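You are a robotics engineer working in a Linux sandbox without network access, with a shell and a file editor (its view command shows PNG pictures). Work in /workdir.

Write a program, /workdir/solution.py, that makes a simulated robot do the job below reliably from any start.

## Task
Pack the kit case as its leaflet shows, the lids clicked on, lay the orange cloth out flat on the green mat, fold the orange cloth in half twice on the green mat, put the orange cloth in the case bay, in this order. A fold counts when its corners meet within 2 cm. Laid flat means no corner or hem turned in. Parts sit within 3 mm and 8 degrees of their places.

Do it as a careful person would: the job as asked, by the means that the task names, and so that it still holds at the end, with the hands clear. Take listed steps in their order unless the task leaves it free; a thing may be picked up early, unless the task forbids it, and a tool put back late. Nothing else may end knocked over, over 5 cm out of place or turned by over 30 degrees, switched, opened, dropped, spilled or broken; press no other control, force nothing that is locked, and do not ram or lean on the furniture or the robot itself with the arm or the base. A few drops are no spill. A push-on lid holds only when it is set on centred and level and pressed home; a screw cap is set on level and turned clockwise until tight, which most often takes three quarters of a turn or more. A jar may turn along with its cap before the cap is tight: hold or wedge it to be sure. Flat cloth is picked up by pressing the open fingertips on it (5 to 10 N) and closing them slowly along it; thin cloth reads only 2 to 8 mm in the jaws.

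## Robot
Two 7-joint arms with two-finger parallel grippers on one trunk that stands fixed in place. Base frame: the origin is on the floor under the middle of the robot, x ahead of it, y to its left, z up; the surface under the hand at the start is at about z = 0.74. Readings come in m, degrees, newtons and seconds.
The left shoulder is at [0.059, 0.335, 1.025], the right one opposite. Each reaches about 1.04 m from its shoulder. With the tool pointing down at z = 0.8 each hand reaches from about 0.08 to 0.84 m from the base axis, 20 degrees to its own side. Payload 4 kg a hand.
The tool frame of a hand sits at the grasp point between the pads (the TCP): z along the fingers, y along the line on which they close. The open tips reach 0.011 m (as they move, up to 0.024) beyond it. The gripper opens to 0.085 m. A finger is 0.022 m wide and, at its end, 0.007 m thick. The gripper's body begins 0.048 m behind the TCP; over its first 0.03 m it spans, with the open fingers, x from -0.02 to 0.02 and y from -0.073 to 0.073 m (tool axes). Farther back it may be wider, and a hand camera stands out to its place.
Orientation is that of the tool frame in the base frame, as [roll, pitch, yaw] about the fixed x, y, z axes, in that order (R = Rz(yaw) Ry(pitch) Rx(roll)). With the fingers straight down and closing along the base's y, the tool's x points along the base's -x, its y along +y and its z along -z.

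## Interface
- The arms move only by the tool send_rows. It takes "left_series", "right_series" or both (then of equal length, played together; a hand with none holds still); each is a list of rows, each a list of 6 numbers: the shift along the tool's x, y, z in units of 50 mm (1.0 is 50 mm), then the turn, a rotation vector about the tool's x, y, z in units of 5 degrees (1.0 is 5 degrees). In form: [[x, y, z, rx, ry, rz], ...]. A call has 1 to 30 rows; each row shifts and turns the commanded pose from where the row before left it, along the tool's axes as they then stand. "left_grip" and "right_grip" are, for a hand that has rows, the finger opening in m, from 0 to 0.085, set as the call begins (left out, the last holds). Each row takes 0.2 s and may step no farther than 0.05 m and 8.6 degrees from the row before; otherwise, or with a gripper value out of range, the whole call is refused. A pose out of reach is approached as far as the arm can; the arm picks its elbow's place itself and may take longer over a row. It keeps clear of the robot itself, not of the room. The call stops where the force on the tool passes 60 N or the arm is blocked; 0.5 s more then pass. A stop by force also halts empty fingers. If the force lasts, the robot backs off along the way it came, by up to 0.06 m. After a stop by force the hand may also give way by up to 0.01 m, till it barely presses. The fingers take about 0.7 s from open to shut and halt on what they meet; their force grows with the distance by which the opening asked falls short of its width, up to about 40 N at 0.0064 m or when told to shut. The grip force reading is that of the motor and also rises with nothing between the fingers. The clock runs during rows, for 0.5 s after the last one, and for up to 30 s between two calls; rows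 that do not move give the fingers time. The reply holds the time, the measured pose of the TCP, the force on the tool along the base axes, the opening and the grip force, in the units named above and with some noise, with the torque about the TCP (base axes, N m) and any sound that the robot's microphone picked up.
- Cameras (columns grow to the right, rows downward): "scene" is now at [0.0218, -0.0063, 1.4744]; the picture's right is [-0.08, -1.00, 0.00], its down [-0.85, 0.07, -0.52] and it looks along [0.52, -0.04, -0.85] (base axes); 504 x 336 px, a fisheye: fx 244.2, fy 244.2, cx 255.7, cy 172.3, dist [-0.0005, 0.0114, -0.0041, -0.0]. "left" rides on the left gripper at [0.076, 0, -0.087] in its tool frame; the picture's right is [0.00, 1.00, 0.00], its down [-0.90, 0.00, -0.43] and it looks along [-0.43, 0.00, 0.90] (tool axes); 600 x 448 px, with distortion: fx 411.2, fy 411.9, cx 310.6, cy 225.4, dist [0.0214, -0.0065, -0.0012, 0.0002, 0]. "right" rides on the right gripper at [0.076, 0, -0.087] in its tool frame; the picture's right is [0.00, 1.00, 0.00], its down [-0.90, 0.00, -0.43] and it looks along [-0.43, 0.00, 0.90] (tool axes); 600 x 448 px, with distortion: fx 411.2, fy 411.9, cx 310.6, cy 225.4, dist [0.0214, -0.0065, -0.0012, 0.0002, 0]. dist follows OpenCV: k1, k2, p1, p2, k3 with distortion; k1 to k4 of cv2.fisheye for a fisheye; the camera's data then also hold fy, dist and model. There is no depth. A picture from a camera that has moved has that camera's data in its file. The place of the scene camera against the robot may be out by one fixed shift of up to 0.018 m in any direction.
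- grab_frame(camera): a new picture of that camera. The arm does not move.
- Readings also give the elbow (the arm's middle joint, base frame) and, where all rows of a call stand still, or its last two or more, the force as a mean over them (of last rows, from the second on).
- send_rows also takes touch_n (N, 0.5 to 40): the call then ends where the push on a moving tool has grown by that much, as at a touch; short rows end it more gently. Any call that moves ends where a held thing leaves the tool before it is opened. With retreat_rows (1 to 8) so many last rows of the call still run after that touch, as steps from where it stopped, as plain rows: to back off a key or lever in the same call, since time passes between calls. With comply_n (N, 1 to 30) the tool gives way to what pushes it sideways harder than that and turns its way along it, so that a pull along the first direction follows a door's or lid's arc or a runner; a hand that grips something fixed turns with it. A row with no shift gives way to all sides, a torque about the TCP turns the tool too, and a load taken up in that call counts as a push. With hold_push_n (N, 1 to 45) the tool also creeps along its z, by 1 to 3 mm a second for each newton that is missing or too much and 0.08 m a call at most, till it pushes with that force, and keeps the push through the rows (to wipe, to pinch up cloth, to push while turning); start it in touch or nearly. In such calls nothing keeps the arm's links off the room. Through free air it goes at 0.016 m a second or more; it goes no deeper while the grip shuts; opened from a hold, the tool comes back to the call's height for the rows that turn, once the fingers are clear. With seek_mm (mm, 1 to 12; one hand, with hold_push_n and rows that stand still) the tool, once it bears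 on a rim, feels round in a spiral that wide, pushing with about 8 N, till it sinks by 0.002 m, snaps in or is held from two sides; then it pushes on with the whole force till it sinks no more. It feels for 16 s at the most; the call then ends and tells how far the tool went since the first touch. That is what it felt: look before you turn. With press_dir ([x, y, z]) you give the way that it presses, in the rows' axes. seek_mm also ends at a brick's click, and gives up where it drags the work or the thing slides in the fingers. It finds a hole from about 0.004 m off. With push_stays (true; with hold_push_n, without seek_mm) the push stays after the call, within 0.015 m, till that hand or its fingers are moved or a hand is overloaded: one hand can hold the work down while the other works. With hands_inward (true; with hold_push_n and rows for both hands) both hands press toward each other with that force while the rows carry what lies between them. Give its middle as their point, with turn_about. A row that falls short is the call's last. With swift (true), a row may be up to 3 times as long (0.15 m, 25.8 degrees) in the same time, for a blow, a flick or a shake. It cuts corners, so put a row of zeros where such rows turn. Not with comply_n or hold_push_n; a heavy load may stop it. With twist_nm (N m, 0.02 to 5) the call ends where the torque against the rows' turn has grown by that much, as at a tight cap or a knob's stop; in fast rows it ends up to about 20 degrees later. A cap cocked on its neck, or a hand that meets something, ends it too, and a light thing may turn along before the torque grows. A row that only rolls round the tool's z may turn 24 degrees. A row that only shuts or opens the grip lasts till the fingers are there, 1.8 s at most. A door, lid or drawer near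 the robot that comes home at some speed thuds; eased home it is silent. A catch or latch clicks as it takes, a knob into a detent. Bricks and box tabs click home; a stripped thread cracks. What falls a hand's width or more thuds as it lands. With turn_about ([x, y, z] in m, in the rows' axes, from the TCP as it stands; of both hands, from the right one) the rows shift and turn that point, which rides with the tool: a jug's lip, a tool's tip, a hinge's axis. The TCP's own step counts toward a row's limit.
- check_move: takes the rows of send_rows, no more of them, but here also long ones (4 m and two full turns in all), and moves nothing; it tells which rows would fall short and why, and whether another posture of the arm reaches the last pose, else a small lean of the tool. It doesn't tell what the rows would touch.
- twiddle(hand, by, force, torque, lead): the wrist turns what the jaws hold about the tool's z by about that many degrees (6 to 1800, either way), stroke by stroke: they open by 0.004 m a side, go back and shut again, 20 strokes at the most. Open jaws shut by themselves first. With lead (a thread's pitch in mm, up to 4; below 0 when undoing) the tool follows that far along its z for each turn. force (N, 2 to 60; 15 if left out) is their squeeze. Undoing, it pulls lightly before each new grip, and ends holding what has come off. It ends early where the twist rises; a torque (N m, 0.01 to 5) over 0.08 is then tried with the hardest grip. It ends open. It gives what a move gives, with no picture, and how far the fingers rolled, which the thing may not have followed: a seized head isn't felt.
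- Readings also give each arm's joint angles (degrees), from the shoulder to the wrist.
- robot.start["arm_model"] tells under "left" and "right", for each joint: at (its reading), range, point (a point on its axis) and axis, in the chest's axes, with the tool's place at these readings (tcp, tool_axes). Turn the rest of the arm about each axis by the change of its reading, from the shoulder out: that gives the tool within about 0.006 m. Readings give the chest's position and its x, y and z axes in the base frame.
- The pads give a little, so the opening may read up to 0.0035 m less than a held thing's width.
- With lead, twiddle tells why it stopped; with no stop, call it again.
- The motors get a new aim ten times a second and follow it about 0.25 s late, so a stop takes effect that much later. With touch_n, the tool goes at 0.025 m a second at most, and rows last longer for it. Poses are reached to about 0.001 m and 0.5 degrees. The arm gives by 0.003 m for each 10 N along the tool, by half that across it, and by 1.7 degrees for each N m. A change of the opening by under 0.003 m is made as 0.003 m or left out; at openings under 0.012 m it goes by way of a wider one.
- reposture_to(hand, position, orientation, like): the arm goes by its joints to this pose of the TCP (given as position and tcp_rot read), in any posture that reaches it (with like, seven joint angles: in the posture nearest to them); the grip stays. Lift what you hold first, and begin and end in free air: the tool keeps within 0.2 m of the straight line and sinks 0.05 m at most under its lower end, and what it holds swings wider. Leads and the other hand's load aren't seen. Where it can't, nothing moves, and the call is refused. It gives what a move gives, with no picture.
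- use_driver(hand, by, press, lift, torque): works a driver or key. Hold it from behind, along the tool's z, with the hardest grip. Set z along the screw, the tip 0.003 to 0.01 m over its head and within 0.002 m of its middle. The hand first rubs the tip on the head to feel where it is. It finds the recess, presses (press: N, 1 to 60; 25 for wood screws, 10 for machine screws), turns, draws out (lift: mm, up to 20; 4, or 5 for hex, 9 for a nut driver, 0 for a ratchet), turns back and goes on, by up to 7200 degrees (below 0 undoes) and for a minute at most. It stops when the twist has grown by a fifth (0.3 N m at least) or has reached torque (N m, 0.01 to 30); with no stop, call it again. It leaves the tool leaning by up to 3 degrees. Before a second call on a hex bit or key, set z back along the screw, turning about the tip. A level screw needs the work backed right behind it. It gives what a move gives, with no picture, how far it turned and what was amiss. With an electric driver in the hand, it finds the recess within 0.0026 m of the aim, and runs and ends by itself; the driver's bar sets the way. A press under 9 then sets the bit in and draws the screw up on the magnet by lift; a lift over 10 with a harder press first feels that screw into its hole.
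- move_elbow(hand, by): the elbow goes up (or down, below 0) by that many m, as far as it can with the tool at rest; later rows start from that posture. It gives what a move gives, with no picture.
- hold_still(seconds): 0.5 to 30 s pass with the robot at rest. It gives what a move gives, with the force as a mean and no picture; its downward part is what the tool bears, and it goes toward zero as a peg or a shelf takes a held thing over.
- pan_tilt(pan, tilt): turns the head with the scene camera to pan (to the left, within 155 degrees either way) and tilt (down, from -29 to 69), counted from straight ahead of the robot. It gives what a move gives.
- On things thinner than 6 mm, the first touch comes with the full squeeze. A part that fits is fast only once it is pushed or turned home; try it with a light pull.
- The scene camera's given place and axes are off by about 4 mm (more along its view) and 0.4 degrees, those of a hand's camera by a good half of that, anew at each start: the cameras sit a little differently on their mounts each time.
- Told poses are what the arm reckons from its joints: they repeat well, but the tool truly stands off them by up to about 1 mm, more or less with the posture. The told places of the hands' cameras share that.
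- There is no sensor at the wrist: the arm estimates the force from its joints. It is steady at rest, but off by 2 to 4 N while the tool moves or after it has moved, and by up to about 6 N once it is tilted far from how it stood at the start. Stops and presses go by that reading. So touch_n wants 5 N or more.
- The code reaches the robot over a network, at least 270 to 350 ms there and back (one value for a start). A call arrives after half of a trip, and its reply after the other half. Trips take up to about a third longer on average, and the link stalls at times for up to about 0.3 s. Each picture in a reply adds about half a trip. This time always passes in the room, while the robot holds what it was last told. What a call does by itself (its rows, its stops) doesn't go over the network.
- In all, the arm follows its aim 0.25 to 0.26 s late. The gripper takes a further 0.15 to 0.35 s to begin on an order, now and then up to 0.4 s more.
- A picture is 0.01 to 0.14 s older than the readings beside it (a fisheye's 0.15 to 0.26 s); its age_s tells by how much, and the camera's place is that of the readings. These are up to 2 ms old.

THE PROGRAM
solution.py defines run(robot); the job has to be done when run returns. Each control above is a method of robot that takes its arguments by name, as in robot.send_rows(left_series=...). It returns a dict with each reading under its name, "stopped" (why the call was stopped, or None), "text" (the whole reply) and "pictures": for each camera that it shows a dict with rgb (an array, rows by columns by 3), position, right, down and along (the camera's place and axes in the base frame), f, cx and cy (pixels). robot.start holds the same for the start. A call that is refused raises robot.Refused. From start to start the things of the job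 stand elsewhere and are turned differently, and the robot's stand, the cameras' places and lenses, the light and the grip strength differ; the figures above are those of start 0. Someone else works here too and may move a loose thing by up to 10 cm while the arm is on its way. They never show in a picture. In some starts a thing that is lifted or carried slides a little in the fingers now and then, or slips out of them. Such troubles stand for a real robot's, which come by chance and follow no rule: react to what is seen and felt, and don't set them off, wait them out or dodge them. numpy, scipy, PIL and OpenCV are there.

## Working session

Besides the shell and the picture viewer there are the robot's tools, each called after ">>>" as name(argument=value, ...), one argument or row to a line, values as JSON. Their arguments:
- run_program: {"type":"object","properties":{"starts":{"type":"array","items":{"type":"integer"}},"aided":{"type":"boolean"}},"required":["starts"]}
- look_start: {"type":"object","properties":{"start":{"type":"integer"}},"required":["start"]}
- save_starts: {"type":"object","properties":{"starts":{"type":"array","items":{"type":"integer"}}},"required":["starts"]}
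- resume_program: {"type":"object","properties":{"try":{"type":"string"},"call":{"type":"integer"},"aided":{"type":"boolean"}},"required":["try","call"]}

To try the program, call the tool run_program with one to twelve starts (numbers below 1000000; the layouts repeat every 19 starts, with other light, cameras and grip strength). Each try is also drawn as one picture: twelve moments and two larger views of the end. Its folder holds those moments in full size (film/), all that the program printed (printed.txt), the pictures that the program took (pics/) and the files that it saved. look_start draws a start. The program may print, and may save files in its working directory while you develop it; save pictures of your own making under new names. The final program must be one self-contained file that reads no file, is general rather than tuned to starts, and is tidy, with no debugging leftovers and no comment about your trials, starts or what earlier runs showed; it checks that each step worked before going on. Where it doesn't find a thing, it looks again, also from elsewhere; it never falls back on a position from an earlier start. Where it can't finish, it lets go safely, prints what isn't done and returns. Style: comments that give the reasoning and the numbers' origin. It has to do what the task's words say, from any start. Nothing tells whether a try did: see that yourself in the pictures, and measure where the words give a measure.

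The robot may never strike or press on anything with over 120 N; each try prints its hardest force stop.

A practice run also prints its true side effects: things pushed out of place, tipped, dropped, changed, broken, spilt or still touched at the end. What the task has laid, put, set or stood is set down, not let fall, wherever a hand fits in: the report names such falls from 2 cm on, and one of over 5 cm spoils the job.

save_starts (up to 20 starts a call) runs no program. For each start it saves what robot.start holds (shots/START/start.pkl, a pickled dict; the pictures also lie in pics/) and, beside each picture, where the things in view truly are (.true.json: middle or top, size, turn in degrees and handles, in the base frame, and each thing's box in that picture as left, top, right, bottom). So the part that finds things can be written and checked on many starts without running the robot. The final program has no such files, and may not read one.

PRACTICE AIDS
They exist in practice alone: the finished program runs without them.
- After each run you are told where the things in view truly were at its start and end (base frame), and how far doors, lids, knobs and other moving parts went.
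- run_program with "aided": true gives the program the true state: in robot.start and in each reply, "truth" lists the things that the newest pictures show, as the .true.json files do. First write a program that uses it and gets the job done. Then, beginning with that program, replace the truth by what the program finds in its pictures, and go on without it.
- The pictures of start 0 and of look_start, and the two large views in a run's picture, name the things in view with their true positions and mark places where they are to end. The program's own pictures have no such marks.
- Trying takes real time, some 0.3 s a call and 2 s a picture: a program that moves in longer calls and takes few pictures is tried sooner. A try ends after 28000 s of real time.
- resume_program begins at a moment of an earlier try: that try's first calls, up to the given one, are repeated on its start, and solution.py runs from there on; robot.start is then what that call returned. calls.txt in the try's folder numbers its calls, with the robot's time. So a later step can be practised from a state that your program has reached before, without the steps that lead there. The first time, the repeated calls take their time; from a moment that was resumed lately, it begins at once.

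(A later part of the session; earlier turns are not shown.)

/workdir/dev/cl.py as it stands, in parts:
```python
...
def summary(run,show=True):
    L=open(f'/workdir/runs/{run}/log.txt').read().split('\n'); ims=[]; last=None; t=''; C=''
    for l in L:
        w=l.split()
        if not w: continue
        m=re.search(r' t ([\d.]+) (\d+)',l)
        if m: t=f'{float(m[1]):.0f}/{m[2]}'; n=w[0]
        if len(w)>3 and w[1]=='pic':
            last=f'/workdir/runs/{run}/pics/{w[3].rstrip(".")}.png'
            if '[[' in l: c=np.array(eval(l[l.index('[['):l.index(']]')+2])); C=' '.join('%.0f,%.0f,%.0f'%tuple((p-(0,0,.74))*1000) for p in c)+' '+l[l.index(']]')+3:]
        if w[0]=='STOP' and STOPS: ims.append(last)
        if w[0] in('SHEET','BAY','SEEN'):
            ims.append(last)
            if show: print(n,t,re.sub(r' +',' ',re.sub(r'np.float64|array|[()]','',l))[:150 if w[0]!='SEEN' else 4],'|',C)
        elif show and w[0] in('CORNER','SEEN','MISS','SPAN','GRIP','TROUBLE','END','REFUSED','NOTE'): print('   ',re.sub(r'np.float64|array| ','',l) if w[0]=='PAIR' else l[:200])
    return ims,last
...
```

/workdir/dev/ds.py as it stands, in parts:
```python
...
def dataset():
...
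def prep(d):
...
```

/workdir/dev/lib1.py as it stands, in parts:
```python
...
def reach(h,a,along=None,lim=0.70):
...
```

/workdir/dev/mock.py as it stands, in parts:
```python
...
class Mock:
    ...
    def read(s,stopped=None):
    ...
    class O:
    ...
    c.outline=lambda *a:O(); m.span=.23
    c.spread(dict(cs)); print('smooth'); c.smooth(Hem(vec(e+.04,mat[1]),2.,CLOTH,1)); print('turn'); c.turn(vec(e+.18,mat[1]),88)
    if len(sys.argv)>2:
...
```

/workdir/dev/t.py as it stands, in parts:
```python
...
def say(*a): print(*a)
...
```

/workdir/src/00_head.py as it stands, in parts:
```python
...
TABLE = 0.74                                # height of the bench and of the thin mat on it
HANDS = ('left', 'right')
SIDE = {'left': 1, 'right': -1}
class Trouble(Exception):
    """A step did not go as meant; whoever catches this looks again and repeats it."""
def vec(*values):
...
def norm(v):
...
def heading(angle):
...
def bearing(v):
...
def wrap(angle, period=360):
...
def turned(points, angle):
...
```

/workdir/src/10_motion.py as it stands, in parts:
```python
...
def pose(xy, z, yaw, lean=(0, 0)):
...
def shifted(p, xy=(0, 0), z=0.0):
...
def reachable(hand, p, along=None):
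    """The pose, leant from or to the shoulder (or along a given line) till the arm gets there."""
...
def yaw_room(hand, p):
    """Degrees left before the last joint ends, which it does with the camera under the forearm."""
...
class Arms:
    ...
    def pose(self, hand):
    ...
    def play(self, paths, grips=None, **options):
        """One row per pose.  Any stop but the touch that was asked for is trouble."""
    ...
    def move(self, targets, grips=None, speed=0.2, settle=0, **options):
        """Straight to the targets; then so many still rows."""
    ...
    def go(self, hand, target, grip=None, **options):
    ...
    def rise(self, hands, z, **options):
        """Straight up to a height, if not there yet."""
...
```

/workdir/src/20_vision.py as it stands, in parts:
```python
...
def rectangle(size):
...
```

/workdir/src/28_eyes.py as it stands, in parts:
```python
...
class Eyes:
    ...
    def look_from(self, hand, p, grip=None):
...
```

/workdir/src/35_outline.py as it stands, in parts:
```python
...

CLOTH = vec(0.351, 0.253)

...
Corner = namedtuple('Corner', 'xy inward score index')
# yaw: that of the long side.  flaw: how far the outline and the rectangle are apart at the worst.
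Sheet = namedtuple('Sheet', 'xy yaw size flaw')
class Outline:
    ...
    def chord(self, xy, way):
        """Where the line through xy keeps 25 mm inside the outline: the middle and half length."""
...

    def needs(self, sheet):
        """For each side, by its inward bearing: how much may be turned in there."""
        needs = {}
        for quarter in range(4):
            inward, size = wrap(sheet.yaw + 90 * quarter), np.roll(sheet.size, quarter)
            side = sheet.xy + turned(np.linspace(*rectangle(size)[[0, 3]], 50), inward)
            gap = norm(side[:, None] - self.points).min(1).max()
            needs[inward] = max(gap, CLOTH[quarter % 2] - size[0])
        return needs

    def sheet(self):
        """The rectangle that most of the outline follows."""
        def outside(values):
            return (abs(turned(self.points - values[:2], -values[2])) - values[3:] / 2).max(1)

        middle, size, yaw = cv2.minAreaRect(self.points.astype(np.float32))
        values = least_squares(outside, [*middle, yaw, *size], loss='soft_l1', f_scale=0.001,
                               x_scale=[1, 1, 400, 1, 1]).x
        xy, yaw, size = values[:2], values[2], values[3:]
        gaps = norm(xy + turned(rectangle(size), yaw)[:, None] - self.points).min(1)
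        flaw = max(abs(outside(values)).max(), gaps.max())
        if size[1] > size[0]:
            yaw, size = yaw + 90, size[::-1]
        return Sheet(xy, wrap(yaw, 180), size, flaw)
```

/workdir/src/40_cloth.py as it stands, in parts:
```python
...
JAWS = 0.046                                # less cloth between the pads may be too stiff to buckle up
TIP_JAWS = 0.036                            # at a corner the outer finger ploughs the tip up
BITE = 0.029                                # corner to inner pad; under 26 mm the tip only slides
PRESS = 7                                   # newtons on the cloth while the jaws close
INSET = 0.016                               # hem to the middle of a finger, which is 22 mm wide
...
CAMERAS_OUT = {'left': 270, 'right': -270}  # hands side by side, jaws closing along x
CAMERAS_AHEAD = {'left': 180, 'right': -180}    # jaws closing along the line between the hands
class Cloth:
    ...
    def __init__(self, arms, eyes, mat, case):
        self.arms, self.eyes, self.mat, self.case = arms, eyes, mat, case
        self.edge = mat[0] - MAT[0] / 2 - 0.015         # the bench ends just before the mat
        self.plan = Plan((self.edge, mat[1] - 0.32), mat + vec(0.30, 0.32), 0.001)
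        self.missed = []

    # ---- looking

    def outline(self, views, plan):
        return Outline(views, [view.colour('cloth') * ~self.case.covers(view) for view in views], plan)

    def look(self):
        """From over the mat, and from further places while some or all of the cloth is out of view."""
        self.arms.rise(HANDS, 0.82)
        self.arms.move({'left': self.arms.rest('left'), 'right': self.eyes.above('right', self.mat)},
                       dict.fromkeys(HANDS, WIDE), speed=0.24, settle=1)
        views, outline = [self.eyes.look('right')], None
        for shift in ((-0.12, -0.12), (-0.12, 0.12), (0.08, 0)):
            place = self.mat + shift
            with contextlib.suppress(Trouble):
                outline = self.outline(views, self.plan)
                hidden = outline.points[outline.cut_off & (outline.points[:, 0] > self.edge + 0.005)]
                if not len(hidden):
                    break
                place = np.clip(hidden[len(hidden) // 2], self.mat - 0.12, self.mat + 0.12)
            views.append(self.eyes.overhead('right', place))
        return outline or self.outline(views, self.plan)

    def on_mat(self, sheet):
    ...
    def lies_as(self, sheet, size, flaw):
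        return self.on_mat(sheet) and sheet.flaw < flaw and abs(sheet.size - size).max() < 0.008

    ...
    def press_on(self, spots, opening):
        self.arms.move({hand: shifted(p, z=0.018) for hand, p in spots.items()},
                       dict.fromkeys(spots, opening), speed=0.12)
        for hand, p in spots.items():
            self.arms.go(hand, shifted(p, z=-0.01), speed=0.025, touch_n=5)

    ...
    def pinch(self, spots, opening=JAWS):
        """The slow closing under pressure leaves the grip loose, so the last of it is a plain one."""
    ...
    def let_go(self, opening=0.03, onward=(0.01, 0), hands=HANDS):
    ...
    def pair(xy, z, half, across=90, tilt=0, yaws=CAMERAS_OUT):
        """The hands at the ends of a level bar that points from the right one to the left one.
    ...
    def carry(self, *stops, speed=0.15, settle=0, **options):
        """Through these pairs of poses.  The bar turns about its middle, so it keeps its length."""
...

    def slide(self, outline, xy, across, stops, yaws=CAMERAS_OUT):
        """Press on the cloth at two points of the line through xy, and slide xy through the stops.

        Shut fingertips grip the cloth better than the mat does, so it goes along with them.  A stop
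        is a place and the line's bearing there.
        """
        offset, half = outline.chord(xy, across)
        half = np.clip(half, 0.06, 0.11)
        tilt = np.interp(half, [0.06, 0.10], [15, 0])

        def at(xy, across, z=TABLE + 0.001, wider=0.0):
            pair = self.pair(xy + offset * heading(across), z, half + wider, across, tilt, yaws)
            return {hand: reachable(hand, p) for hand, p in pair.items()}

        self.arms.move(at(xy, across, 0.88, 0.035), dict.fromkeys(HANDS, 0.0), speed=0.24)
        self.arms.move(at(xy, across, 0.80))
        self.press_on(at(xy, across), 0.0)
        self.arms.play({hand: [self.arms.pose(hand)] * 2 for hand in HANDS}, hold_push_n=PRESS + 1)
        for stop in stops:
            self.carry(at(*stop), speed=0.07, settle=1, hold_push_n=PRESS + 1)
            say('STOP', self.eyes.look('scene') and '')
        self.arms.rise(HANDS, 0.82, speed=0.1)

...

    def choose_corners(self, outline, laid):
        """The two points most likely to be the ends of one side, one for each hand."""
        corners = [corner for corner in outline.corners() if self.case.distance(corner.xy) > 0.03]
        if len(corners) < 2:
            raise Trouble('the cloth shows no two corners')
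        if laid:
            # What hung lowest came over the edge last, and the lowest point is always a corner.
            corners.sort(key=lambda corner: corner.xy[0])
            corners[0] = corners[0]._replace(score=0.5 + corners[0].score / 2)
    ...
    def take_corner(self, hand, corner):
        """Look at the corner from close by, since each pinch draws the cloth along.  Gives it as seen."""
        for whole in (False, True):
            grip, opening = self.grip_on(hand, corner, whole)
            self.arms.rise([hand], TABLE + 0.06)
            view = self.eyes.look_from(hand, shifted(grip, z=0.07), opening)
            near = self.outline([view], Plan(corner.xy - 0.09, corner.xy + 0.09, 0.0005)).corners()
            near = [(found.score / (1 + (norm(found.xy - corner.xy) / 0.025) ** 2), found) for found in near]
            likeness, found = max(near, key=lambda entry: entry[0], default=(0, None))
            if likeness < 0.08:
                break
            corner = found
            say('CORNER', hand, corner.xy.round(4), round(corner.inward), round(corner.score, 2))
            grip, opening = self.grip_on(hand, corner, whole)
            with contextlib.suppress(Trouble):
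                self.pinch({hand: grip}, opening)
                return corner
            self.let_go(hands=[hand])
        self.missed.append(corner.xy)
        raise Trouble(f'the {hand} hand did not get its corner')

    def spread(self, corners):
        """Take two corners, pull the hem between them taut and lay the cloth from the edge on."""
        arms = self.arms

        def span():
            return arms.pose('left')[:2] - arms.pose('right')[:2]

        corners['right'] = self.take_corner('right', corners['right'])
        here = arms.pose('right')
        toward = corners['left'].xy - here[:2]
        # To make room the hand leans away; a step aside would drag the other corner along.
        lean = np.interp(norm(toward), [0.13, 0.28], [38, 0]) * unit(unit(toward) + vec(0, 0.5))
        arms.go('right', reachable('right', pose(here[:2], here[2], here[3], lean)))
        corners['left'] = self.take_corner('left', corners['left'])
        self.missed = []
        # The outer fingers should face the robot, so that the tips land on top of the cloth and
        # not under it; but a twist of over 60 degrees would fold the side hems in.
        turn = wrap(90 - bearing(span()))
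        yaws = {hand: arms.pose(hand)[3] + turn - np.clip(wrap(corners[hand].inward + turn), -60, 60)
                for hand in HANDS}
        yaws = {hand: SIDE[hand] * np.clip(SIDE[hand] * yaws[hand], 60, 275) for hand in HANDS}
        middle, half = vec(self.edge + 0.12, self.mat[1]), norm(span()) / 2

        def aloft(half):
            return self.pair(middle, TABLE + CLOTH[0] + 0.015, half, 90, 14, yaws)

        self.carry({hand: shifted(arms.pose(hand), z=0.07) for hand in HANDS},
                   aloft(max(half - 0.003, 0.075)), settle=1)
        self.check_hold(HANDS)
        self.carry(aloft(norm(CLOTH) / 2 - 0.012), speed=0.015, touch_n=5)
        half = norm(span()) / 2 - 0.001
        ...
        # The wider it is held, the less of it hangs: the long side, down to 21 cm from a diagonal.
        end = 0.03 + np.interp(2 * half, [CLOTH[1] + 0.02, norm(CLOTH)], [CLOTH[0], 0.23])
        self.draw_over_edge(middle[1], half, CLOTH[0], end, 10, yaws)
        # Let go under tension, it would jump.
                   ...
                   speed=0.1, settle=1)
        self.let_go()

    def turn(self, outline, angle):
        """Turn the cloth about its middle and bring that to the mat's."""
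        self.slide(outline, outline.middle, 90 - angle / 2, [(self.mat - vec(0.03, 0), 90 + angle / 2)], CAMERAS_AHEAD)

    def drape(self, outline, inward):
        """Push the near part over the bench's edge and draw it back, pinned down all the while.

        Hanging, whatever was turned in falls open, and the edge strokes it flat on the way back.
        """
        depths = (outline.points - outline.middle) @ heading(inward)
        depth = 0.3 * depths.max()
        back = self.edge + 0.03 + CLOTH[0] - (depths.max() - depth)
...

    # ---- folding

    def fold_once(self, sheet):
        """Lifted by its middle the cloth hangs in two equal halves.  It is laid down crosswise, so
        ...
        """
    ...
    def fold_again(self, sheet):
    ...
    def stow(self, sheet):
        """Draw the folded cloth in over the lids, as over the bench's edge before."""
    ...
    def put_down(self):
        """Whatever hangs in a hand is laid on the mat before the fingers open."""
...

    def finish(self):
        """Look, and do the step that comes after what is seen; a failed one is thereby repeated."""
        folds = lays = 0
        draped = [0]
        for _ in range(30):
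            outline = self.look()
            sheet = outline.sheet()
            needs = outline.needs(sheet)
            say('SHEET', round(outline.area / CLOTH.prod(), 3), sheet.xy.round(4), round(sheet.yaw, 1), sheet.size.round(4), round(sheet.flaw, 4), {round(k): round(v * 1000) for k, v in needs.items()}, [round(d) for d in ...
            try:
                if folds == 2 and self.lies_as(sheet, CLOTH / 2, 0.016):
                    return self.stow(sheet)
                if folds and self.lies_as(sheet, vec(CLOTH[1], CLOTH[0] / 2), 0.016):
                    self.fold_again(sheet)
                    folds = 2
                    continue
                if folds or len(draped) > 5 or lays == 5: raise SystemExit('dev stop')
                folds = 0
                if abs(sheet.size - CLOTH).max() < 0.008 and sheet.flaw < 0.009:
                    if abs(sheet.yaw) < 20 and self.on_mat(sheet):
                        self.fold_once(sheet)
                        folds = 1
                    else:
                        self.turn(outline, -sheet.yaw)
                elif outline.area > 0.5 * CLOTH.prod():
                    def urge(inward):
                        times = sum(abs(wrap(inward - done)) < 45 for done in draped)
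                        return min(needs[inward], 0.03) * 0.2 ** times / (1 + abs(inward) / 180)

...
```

```bash
cd /workdir && python dev/cl.py 041_start44 5 s
```

```text
3 386/368 SHEET 0.665 [ 0.5625 -0.2234] -19.8 [0.3087 0.1892] 0.0212 {-20: 42, 70: 64, 160: 42, -110: 64} [0] | 673,-153,22 668,-355,12 382,-257,1 431,-146,3 0.65 0.778
17 415/474 SHEET 0.671 [ 0.5074 -0.2596] -88.8 [0.3077 0.1915] 0.0203 {-89: 43, 1: 62, 91: 43, -179: 62} [-70] | 614,-346,25 419,-402,12 409,-105,1 533,-109,4 0.67 0.777
32 448/594 SHEET 0.673 [ 0.5494 -0.2637] -89.5 [0.3075 0.1927] 0.0232 {-89: 43, 1: 60, 91: 43, -179: 60} [-71, 0] | 656,-351,27 460,-396,6 454,-106,1 579,-114,4 0.66 0.777
44 475/665 SHEET 0.676 [ 0.5076 -0.2635] 1.6 [0.3116 0.1913] 0.0205 {2: 39, 92: 62, -178: 39, -88: 62} [-162, -91] | 417,-371,26 371,-178,5 661,-166,1 657,-289,4 0.67 0.778
58 505/756 SHEET 0.767 [ 0.4844 -0.2617] -0.8 [0.3579 0.1912] 0.0138 {-1: 14, 89: 62, 179: 3, -91: 62} [-164, -92, 0] | 307,-294,4 319,-173,9 663,-168,1 657,-292,4 0.76 0.75
72 533/827 SHEET 0.768 [ 0.5062 -0.2644] -89.0 [0.3559 0.1927] 0.0151 {-89: 15, 1: 60, 91: 3, -179: 60} [107, 179, -89] | 466,-90,4 587,-96,9 604,-439,1 478,-438,4 0.75 0.75
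89 568/921 SHEET 1.027 [ 0.5376 -0.2639] -90.0 [0.3567 0.2566] 0.0138 {-90: 14, 0: 3, 90: 3, -180: 14} [106, 178, -90, 0] | 407,-88,3 652,-97,9 664,-443,1 408,-440,1 0.99 0.75
101 595/979 SHEET 1.022 [ 0.5057 -0.2663] -1.7 [0.3578 0.2546] 0.0148 {-2: 15, 88: 3, 178: 3, -92: 15} [-164, -92, 0, 90] | 324,-387,2 342,-145,9 687,-143,1 677,-398,1 1.0 0.75
115 628/1064 SHEET 1.026 [ 0.486 -0.2644] 0.4 [0.3577 0.2556] 0.0142 {0: 14, 90: 3, -180: 3, -90: 14} [-162, -91, 1, 92, 0] | 309,-393,3 319,-148,8 663,-135,1 663,-389,1 0.99 0.75
129 654/1118 SHEET 1.005 [ 0.5061 -0.2678] 87.8 [0.3477 0.2581] 0.0163 {88: 16, 178: 5, -92: 6, -2: 16} [-73, -1, 91, -179, 90] | 628,-444,3 383,-427,8 386,-83,1 641,-104,1 0.98 0.751
145 688/1210 SHEET 1.008 [ 0.5336 -0.2656] -90.0 [0.3494 0.2572] 0.0153 {-90: 5, 0: 15, 90: 15, -180: 5} [-70, 1, 93, -177, 92, 0] | 662,-437,3 417,-432,8 406,-87,1 662,-95,1 1.0 0.752
```

View /workdir/v/a.png

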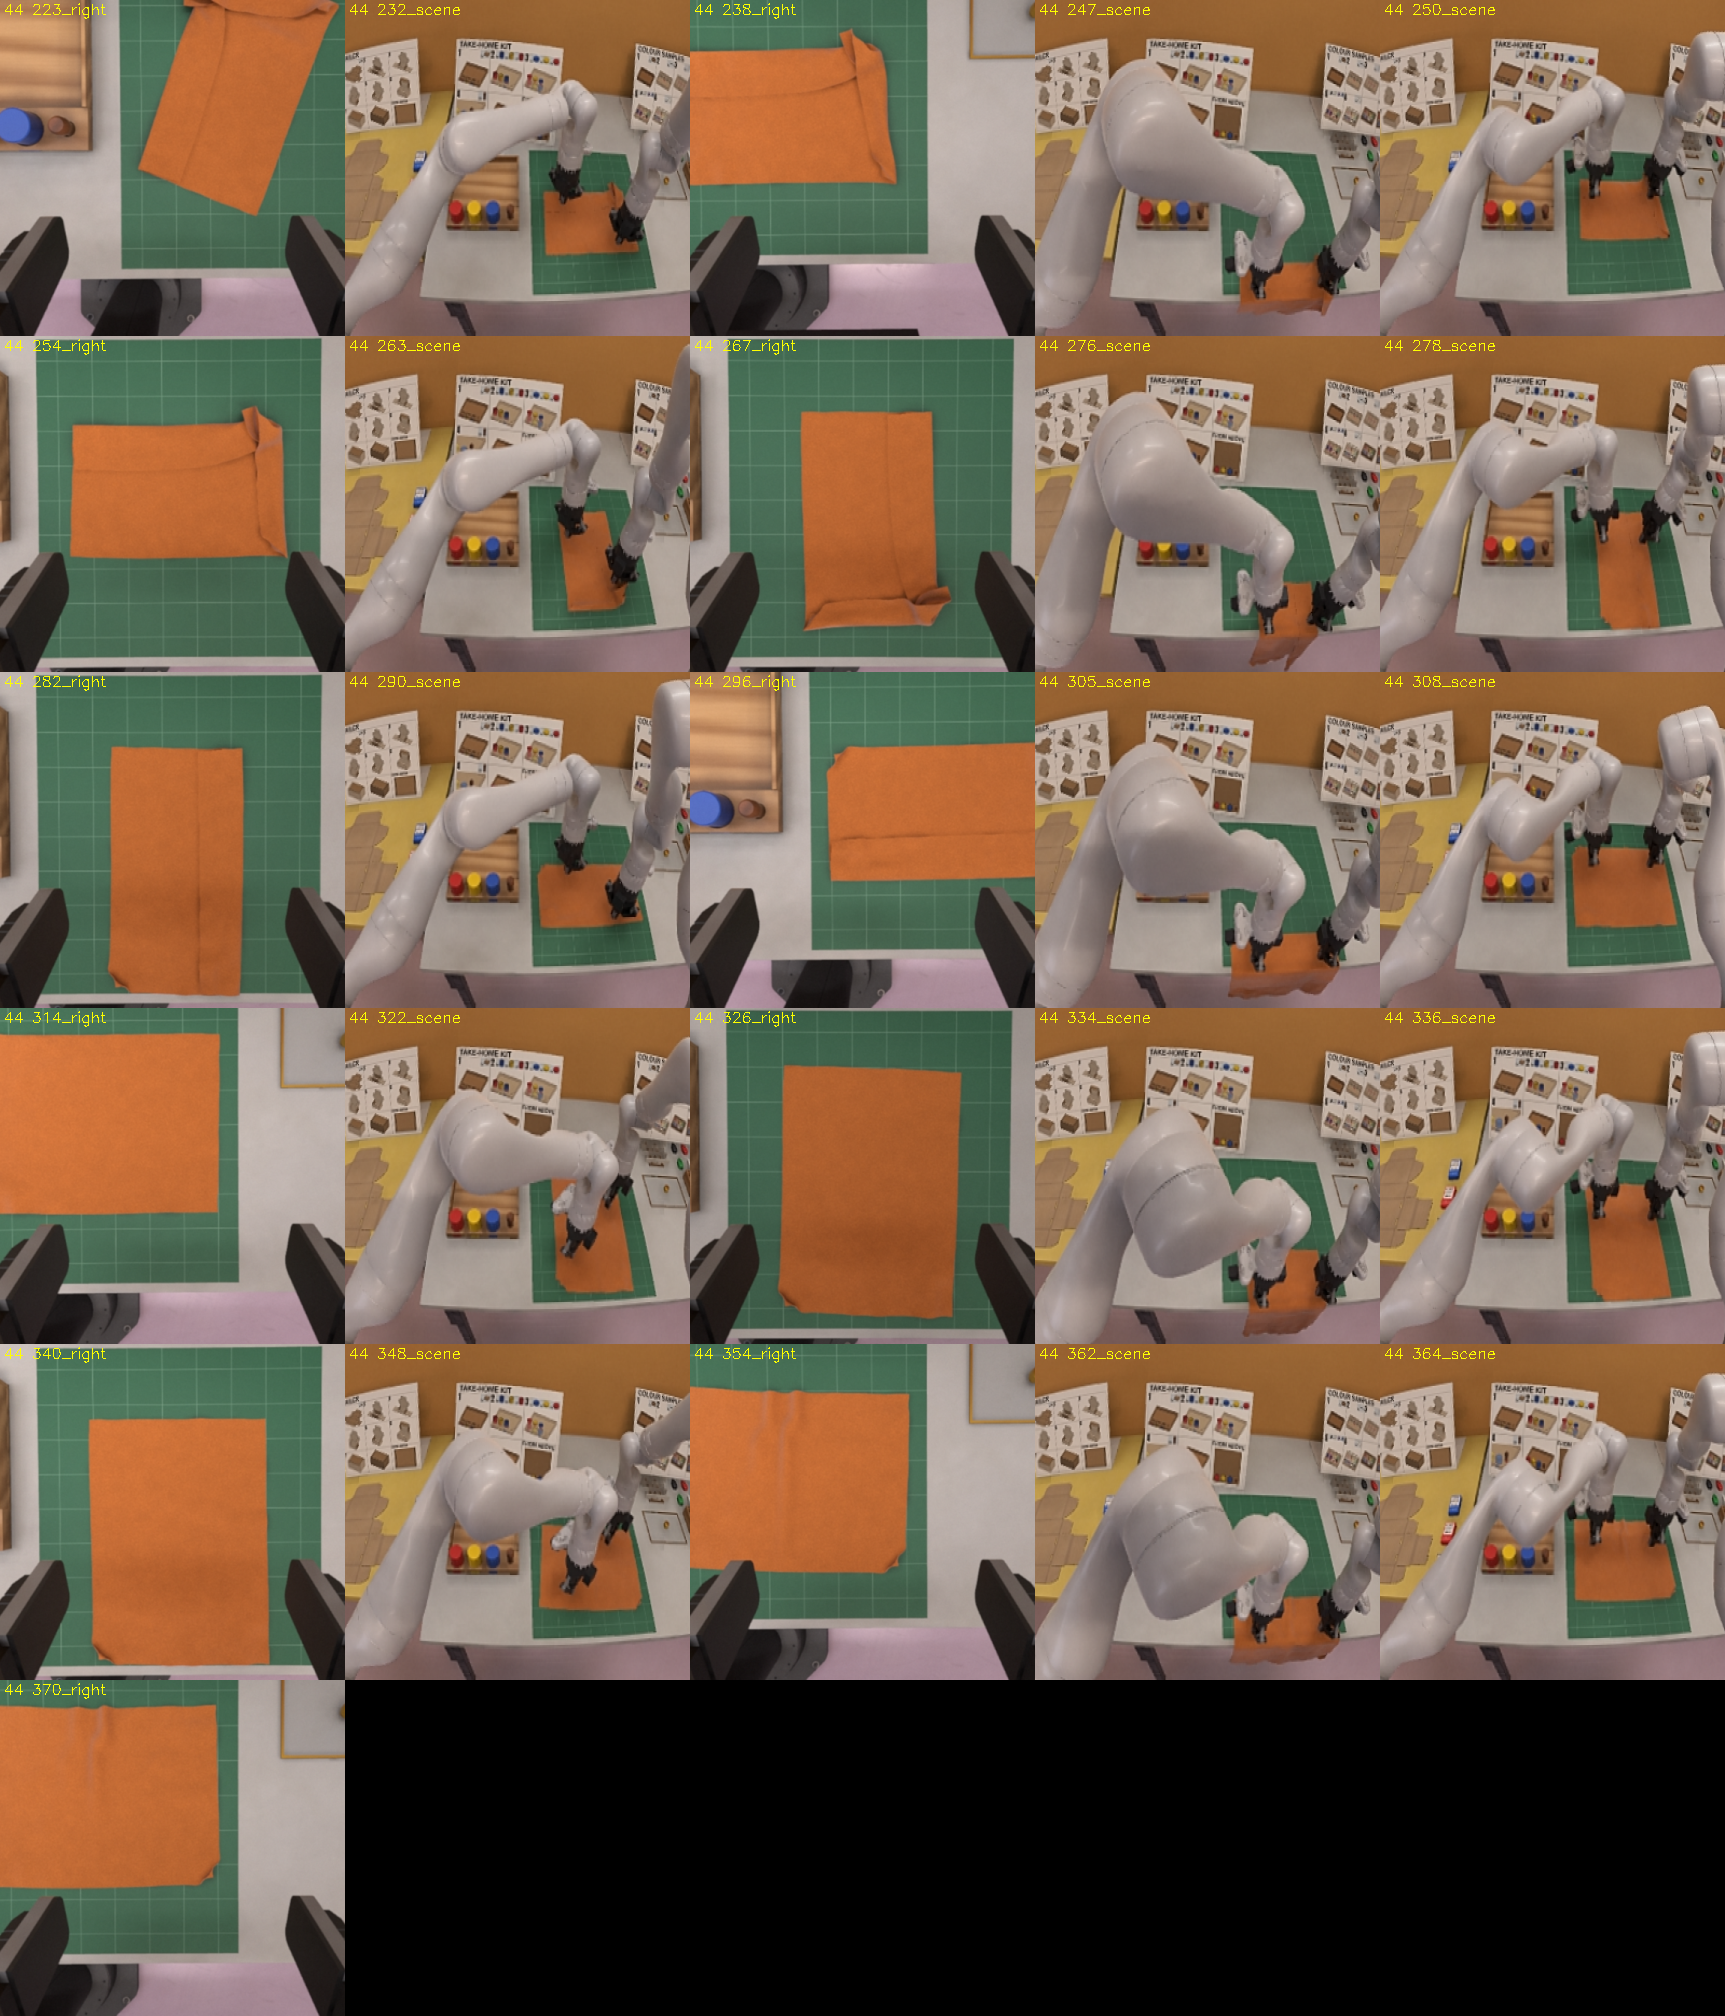

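```bash
cd /workdir
python - <<'E'
s=open('src/40_cloth.py').read()
s=s.replace('''TIP_JAWS = 0.036                            # at a corner the outer finger ploughs the tip up
BITE = 0.029                                # corner to inner pad; under 26 mm the tip only slides
''','''BITE = 0.040                                # from a corner to the pinch; nearer, its tip would stay curled
''')
s=s.replace('''        self.missed = []

    # ---- looking''','''        self.missed = []
        self.start_afresh()

    def start_afresh(self, draped=()):
        """Forget what was tried.  Sides and corners are noted by their inward bearings."""
        self.draped, self.stroked, self.last_gain, self.best_area = list(draped), [], 0, 0

    # ---- looking''')
a=s.index('    def slide(self, outline'); b=s.index('    def choose_corners(')
s=s[:a]+'''    def touch_down(self, at):
        """Shut fingertips onto the cloth.  at(z, wider) gives the poses; the hands come in wide apart."""
        def within_reach(z, wider):
            return {hand: reachable(hand, p) for hand, p in at(z, wider).items()}

        self.arms.move(within_reach(0.88, 0.035), dict.fromkeys(HANDS, 0.0), speed=0.24)
        self.arms.move(within_reach(0.80, 0))
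        self.press_on(within_reach(TABLE, 0), 0.0)

    def slide(self, outline, xy, across, stops, yaws=CAMERAS_OUT):
        """Press on the cloth at two points of the line through xy, and slide xy through the stops.

        Shut fingertips grip the cloth better than the mat does, so it goes along with them.  A stop
        is a place and the line's bearing there.  On the way the fingers part a little, against ripples.
        """
        offset, half = outline.chord(xy, across)
        half = np.clip(half, 0.06, 0.105)
        tilt = np.interp(half, [0.06, 0.10], [15, 0])

        def at(xy, across, z, wider):
            return self.pair(xy + offset * heading(across), z, half + wider, across, tilt, yaws)

        self.touch_down(functools.partial(at, xy, across))
        self.arms.play({hand: [self.arms.pose(hand)] * 2 for hand in HANDS}, hold_push_n=PRESS + 1)
        for count, stop in enumerate(stops, 1):
            self.carry(at(*stop, TABLE, 0.003 * count), speed=0.07, settle=1, hold_push_n=PRESS + 1)
        self.arms.rise(HANDS, 0.82, speed=0.1)

    # ---- spreading

    @staticmethod
    def grip_on(hand, corner, depth):
        """Where to pinch a corner: best along its bisector.  Both fingers have to touch, so the hand
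        can lean only about the line on which they close; it is turned where that would not reach.
        """
        def grip(turn):
            yaw = 180 * SIDE[hand] + wrap(CAMERAS_OUT[hand] + corner.inward + turn - 180)
            p = pose(corner.xy + depth * heading(corner.inward), TABLE, yaw)
            if yaw_room(hand, p) < 20:
                p[3] -= 180 * np.sign(p[3] - 180 * SIDE[hand])
            return reachable(hand, p, along=heading(p[3]))

        return min(map(grip, (0, 30, -30, 60, -60, 90)), key=lambda p: max(norm(p[4:]), 15))

'''+s[b:]
s=s.replace('''        for whole in (False, True):
            grip, opening = self.grip_on(hand, corner, whole)
            self.arms.rise([hand], TABLE + 0.06)
            view = self.eyes.look_from(hand, shifted(grip, z=0.07), opening)''','''        for depth in (BITE, BITE + 0.008):
            self.arms.rise([hand], TABLE + 0.075)
            view = self.eyes.look_from(hand, shifted(self.grip_on(hand, corner, depth), z=0.085), JAWS)''')
s=s.replace('''            grip, opening = self.grip_on(hand, corner, whole)
            with contextlib.suppress(Trouble):
                self.pinch({hand: grip}, opening)
                return corner
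''','''            with contextlib.suppress(Trouble):
                return self.pinch({hand: self.grip_on(hand, corner, depth)})
''')
s=s.replace("since each pinch draws the cloth along.  Gives it as seen.","since each pinch draws the cloth along.")
s=s.replace("corners['right'] = self.take_corner('right'","self.take_corner('right'").replace("corners['left'] = self.take_corner('left'","self.take_corner('left'")
a=s.index("        # The outer fingers should face the robot"); b=s.index("        middle, half = vec(self.edge + 0.12")
s=s[:a]+'''        turn = wrap(90 - bearing(span()))
        yaws = {hand: SIDE[hand] * np.clip(SIDE[hand] * (arms.pose(hand)[3] + turn), 60, 275) for hand in HANDS}
'''+s[b:]
s=s.replace('''        end = 0.03 + np.interp(2 * half, [CLOTH[1] + 0.02, norm(CLOTH)], [CLOTH[0], 0.23])''','''        end = 0.02 + np.interp(2 * half, [CLOTH[1], norm(CLOTH)], [CLOTH[0], 0.24])''')
s=s.replace('''        self.let_go()

    def turn(self, outline, angle):
        """Turn the cloth about its middle and bring that to the mat's."""
        self.slide(outline, outline.middle, 90 - angle / 2, [(self.mat - vec(0.03, 0), 90 + angle / 2)], CAMERAS_AHEAD)
''','''        self.let_go()
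        self.start_afresh([0])

    def note_turn(self, angle):
        self.draped, self.stroked = ([wrap(inward + angle) for inward in noted]
                                     for noted in (self.draped, self.stroked))

    def turn(self, outline, angle):
        """Turn the cloth about its middle and bring that to the mat's."""
        self.slide(outline, outline.middle, 90 - angle / 2, [(self.mat - vec(0.03, 0), 90 + angle / 2)],
                   CAMERAS_AHEAD)
        self.note_turn(angle)
''')
a=s.index("        depths = (outline.points - outline.middle)"); b=s.index("    # ---- folding")
s=s[:a]+'''        rear = ((outline.points - outline.middle) @ heading(inward)).max()
        back = self.edge + 0.045 + CLOTH[0] - 0.55 * rear
        self.draped.append(inward)
        self.slide(outline, outline.middle + 0.45 * rear * heading(inward), inward + 90,
                   [(vec(x, self.mat[1]), 90) for x in (self.edge + 0.03, back)])
        self.note_turn(-inward)

    def stroke(self, corner):
        """A curled tip is too light to fall open.  One hand pins the cloth and the other strokes outward."""
        hand, pin = HANDS if wrap(corner.inward) < 0 else HANDS[::-1]
        way, across = heading(corner.inward), corner.inward % 180
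        tilt = [20 * (side == pin) for side in HANDS]
        self.stroked.append(corner.inward)
        self.touch_down(lambda z, wider: self.pair(corner.xy + 0.125 * way, z, 0.075 + wider, across, tilt,
                                                   CAMERAS_AHEAD))
        arms = self.arms
        arms.play({pin: [arms.pose(pin)] * 4}, hold_push_n=18, push_stays=True)
        arms.go(hand, shifted(arms.pose(hand), -0.035 * way), speed=0.03, hold_push_n=5)
        arms.play({hand: [arms.pose(hand)] * 6}, hold_push_n=25)
        arms.rise(HANDS, 0.82, speed=0.1)

    def flatten(self, outline, sheet):
        """Take the next step toward a flat cloth.  False if none is needed."""
        def count(noted, flaw, within=45):
            return sum(abs(wrap(flaw.inward - inward)) < within for inward in noted)

        share = outline.area / CLOTH.prod()
        if share > self.best_area + 0.02:
            self.best_area, self.last_gain = share, max(len(self.draped) - 1, 0)
        sides, corners = outline.flaws(sheet)
        say('FLAWS', [(round(f.inward), round(f.missing * 1000)) for f in sides + corners], np.round(self.draped), self.last_gain)
        corners = [corner for corner in corners if corner.missing > 0.007]
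        # A tip may be turned under, so it is stroked only after one of its sides was draped.
        unproven = [corner.inward for corner in corners if not count(self.draped, corner, 70)]
        sides = [side for side in sides if (side.missing > 0.008 or count(unproven, side, 70))
                 and not count(self.draped[self.last_gain:], side)]
        corners = [corner for corner in corners if corner.missing < 0.03 and count(self.stroked, corner) < 2]
        if share > 0.5 and sides:
            inward = min(sides, key=lambda side: abs(side.inward) + 200 * count(self.draped, side)).inward
            if abs(inward) < 30:
                self.drape(outline, inward)
            else:
                self.turn(outline, -inward if abs(inward) < 110 else -90 * np.sign(inward))
        elif sheet.flaw > 0.03 or (sheet.size < CLOTH - 0.012).any():
            self.spread(self.choose_corners(outline, bool(self.draped)))
        elif corners:
            self.stroke(corners[0])
        elif abs(sheet.yaw) > 20 or not self.on_mat(sheet):
            self.turn(outline, -sheet.yaw)
        else:
            return False
        return True

'''+s[b:]
a=s.index('    def finish(self):')
s=s[:a]+'''    def finish(self):
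        """Look, and do the step that comes after what is seen; a failed one is thereby repeated."""
        folds = 0
        for _ in range(50):
            outline = self.look()
            sheet = outline.sheet()
            say('SHEET', round(outline.area / CLOTH.prod(), 3), sheet.xy.round(4), round(sheet.yaw, 1), sheet.size.round(4), round(sheet.flaw, 4))
            try:
                if folds == 2 and self.lies_as(sheet, CLOTH / 2, 0.016):
                    return self.stow(sheet)
                if folds and self.lies_as(sheet, vec(CLOTH[1], CLOTH[0] / 2), 0.016):
                    self.fold_again(sheet)
                    folds = 2
                    continue
                if folds: raise SystemExit('dev stop')
                folds = 0
                if not self.flatten(outline, sheet):
                    self.start_afresh()
                    self.fold_once(sheet)
                    folds = 1
            except Trouble as trouble:
                say('TROUBLE', trouble)
                self.put_down()
        raise Trouble('the cloth does not come right')


'''
s=s.replace("abs(sheet.size - size).max() < 0.008","abs(sheet.size - size).max() < 0.012")
s=s.replace('''        self.arms.move({hand: shifted(p, z=0.018) for hand, p in spots.items()},
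                       dict.fromkeys(spots, opening), speed=0.12)
        for hand, p in spots.items():
            self.arms.go(hand, shifted(p, z=-0.01), speed=0.025, touch_n=5)''','''        self.arms.move({hand: shifted(p, z=0.02) for hand, p in spots.items()},
                       dict.fromkeys(spots, opening), speed=0.12)
        for hand, p in spots.items():
            self.arms.go(hand, shifted(p, z=-0.01), speed=0.025, touch_n=5)''')
open('src/40_cloth.py','w').write(s)
s=open('src/35_outline.py').read()
s=s.replace("CLOTH = vec(0.351, 0.253)","CLOTH = vec(0.354, 0.254)")
a=s.index('    def needs(self'); b=s.index('    def sheet(self):')
s=s[:a]+'''    def flaws(self, sheet):
        """How much may be turned in at each of the sheet's sides, and at each of its corners."""
        sides, corners = [], []
        for quarter in range(4):
            inward, size = sheet.yaw + 90 * quarter, np.roll(sheet.size, quarter)
            line = sheet.xy + turned(np.linspace(*rectangle(size)[[0, 3]], 51), inward)
            gaps = norm(line[:, None] - self.points).min(1)
            sides.append(Flaw(line[25], wrap(inward), max(gaps[6:-6].max(), CLOTH[quarter % 2] - size[0])))
            corners.append(Flaw(line[0], wrap(inward + 45), gaps[0]))
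        return sides, corners

'''+s[b:]
s=s.replace("# yaw: that of the long side.","Flaw = namedtuple('Flaw', 'xy inward missing')\n# yaw: that of the long side.")
open('src/35_outline.py','w').write(s)
s=open('dev/mock.py').read()
a=s.index("    c.spread(dict(cs)); print('smooth')")
s=s[:a]+'''    O.middle=mat-(.03,0); O.points=O.middle+rectangle(CLOTH); O.chord=lambda s,xy,w:(0.005,.09)
    c.spread(dict(cs)); print('turn'); c.turn(O(),-100); c.turn(O(),100); print('drape'); c.drape(O(),25)
    for k,i in enumerate((45,135,-135,-45)): print('stroke',i); c.stroke(Flaw(O.points[k],i,.01))
    if len(sys.argv)>2:
        S=Sheet(vec(c.edge+.215,mat[1]+.01),1.,CLOTH,0); print('f1'); c.fold_once(S)
        print('f2'); c.fold_again(Sheet(vec(c.edge+.18,mat[1]+.05),bearing(mat)+25,vec(.253,.1755),0)); print('stow'); c.stow(Sheet(vec(c.edge+.15,mat[1]+.06),-89,CLOTH/2,0)); c.put_down()
'''
open('dev/mock.py','w').write(s)
E
python dev/mock.py .685,-.115 2>&1 | grep -v "touch_n\|^GRIP" | cut -c1-130
```

```text
1 4 14 r 0.771 -0.137 0.825 -160 6 2 r166 
CORNER right [ 0.785 -0.175] 110 0.9
2 5 3 r 0.771 -0.137 0.760 -160 4 2 r166 
7 13 5 r 0.771 -0.137 0.754 -160 -0 39 r166 
8 17 17 l 0.735 -0.090 0.825 150 14 -8 r168 
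CORNER left [ 0.715 -0.055] -60 0.9
9 18 3 l 0.735 -0.090 0.760 150 13 -8 r168 
14 28 17 l 0.560 -0.040 1.109 113 -0 -14 r140 r 0.560 -0.190 1.109 -197 0 14 r137 
SPAN 0.219 [0.0019, 0.0019] [113, -197]
16 33 6 l 0.400 -0.005 1.109 113 0 -10 r148 r 0.400 -0.225 1.109 -197 -0 10 r135 
17 37 14 l 0.475 -0.005 0.778 113 0 -10 r142 r 0.475 -0.225 0.778 -197 -0 10 r138 
18 41 14 l 0.799 -0.005 0.765 113 13 -16 r127 r 0.799 -0.225 0.765 -197 5 11 r144 
19 42 3 l 0.814 -0.008 0.748 113 15 -17 r127 r 0.814 -0.222 0.748 -197 8 11 r144 
21 45 4 l 0.824 -0.008 0.823 113 18 -18 r127 r 0.824 -0.222 0.823 -197 11 12 r144 
turn
22 49 18 l 0.555 -0.031 0.880 230 3 -2 r84 r 0.747 -0.192 0.880 -130 2 3 r132 
23 51 3 l 0.582 -0.054 0.800 230 3 -2 r83 r 0.720 -0.170 0.800 -130 -3 2 r134 
28 61 16 l 0.730 -0.052 0.740 130 8 -8 r150 r 0.588 -0.172 0.740 -230 3 2 r103 {'hold_push_n': 8}
29 62 5 l 0.730 -0.052 0.820 130 9 -9 r150 r 0.588 -0.172 0.820 -230 3 2 r103 
31 65 3 l 0.728 -0.054 0.800 130 8 -9 r150 r 0.590 -0.170 0.800 -230 3 2 r103 
36 75 15 l 0.580 -0.052 0.740 230 3 -2 r83 r 0.722 -0.172 0.740 -130 -3 2 r134 {'hold_push_n': 8}
37 77 4 l 0.580 -0.052 0.820 230 3 -2 r83 r 0.722 -0.172 0.820 -130 -3 2 r134 
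drape
38 81 16 l 0.687 0.044 0.880 295 2 -3 r30 r 0.793 -0.183 0.880 -245 9 6 r93 
39 82 3 l 0.702 0.012 0.800 295 2 -3 r28 r 0.778 -0.151 0.800 -245 5 5 r91 
45 95 24 l 0.470 -0.017 0.740 270 -0 -4 r39 r 0.470 -0.203 0.740 -270 0 4 r62 {'hold_push_n': 8}
46 100 20 l 0.721 -0.014 0.740 270 4 -6 r52 r 0.721 -0.206 0.740 -270 0 4 r69 {'hold_push_n': 8}
47 102 5 l 0.721 -0.014 0.820 270 5 -7 r52 r 0.721 -0.206 0.820 -270 0 4 r69 
stroke 45
48 106 20 l 0.644 -0.076 0.880 135 -7 -19 r160 r 0.489 -0.231 0.880 -225 0 0 r111 
49 108 3 l 0.619 -0.101 0.800 135 -11 -17 r163 r 0.513 -0.207 0.800 -225 0 -0 r109 
53 114 4 l 0.619 -0.101 0.739 135 -11 -16 r163 {'hold_push_n': 18, 'push_stays': True}
54 116 6 r 0.489 -0.231 0.740 -225 -0 0 r111 {'hold_push_n': 5}
55 118 6 r 0.489 -0.231 0.740 -225 -0 0 r111 {'hold_push_n': 25}
56 120 5 l 0.619 -0.101 0.820 135 -10 -17 r163 r 0.489 -0.231 0.820 -225 -0 0 r111 
stroke 135
57 124 15 l 0.666 -0.076 0.880 225 14 -14 r91 r 0.821 -0.231 0.880 -135 13 2 r133 
58 126 3 l 0.691 -0.101 0.800 225 14 -14 r90 r 0.797 -0.207 0.800 -135 7 1 r135 
62 132 4 l 0.691 -0.101 0.739 225 14 -14 r90 {'hold_push_n': 18, 'push_stays': True}
63 134 6 r 0.821 -0.231 0.739 -135 6 1 r133 {'hold_push_n': 5}
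64 136 6 r 0.821 -0.231 0.739 -135 6 1 r133 {'hold_push_n': 25}
65 138 5 l 0.691 -0.101 0.820 225 14 -14 r90 r 0.821 -0.231 0.820 -135 11 2 r133 
stroke -135
66 142 13 l 0.821 0.001 0.880 135 22 -10 r149 r 0.666 -0.154 0.880 -225 14 14 r108 
67 143 3 l 0.797 -0.023 0.800 135 18 -9 r151 r 0.691 -0.129 0.800 -225 14 14 r107 
71 149 4 r 0.691 -0.129 0.740 -225 14 14 r107 {'hold_push_n': 18, 'push_stays': True}
72 151 6 l 0.821 0.001 0.740 135 17 -8 r149 {'hold_push_n': 5}
73 153 6 l 0.821 0.001 0.740 135 17 -8 r149 {'hold_push_n': 25}
74 155 5 l 0.821 0.001 0.820 135 20 -9 r149 r 0.691 -0.129 0.820 -225 14 14 r107 
stroke -45
75 159 15 l 0.489 0.001 0.880 225 0 -0 r87 r 0.644 -0.154 0.880 -135 -14 14 r142 
76 160 3 l 0.513 -0.023 0.800 225 0 -0 r87 r 0.619 -0.129 0.800 -135 -14 14 r145 
80 167 4 r 0.619 -0.129 0.739 -135 -14 14 r145 {'hold_push_n': 18, 'push_stays': True}
81 169 6 l 0.489 0.001 0.739 225 0 0 r87 {'hold_push_n': 5}
82 171 6 l 0.489 0.001 0.739 225 0 0 r87 {'hold_push_n': 25}
83 173 5 l 0.489 0.001 0.820 225 0 0 r87 r 0.619 -0.129 0.820 -135 -14 14 r145 
```

```bash
cd /workdir && python - <<'E'
s=open('src/40_cloth.py').read()
s=s.replace("def slide(self, outline, xy, across, stops, yaws=CAMERAS_OUT):","def slide(self, outline, xy, across, stops):")
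s=s.replace("z, half + wider, across, tilt, yaws)\n\n        self.touch_down","z, half + wider, across, tilt, CAMERAS_AHEAD)\n\n        self.touch_down")
s=s.replace('''90 + angle / 2)],
                   CAMERAS_AHEAD)''','''90 + angle / 2)])''')
open('src/40_cloth.py','w').write(s)
s=open('dev/cl.py').read()
s=s.replace("'REFUSED','NOTE'):","'REFUSED','NOTE','FLAWS'):")
open('dev/cl.py','w').write(s)
E
python dev/mock.py .535,-.265 all 2>&1 | tail -3 | cut -c1-130
cat > dev/t15.py <<'E'
# offline: run the flatten policy's decision on saved states
exec(open('/workdir/dev/ds.py').read())
for d in dataset():
    if d['run'][:3] not in sys.argv[1:]: continue
    c,v,o=prep(d); c.draped=[0]
    for n in('drape','turn','spread','stroke'): setattr(c,n,lambda *a,n=n:print('  ->',n,a[-1] if n in('turn','drape') else ''))
    print(d['run'],d['k'],round(o.area/CLOTH.prod(),2),end=' '); c.flatten(o,o.sheet())
E
python dev/t15.py 041 | cut -c1-200 | tail -12; cat src/*.py dev/hook.py > solution.py && python -m py_compile solution.py
```

```text
134 261 16 l 0.573 0.100 1.060 180 25 0 r145 
BAY
136 264 4 l 0.583 0.100 1.135 180 25 0 r146 r 0.410 -0.400 1.075 -180 0 -0 r160 
041_start44 5 0.77 FLAWS [(-89, 6), (1, 60), (91, 3), (-179, 60), (-44, 3), (46, 4), (136, 2), (-134, 15)] [0] 0
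  -> turn 88.80195648478968
041_start44 6 1.03 FLAWS [(-90, 2), (0, 1), (90, 2), (-180, 1), (-45, 2), (45, 4), (135, 1), (-135, 11)] [0] 0
  -> turn 89.80282249421538
041_start44 7 1.02 FLAWS [(-1, 2), (89, 2), (179, 2), (-91, 2), (44, 2), (134, 3), (-136, 1), (-46, 15)] [0] 0
  -> stroke 
041_start44 8 1.02 FLAWS [(1, 2), (91, 1), (-179, 2), (-89, 1), (46, 1), (136, 3), (-134, 1), (-44, 14)] [0] 0
  -> stroke 
041_start44 9 0.99 FLAWS [(88, 4), (178, 3), (-92, 4), (-2, 21), (133, 2), (-137, 6), (-47, 2), (43, 16)] [0] 0
  -> stroke 
041_start44 10 1.01 FLAWS [(-90, 3), (0, 2), (90, 3), (-180, 3), (-45, 3), (45, 15), (135, 2), (-135, 5)] [0] 0
  -> stroke 
```

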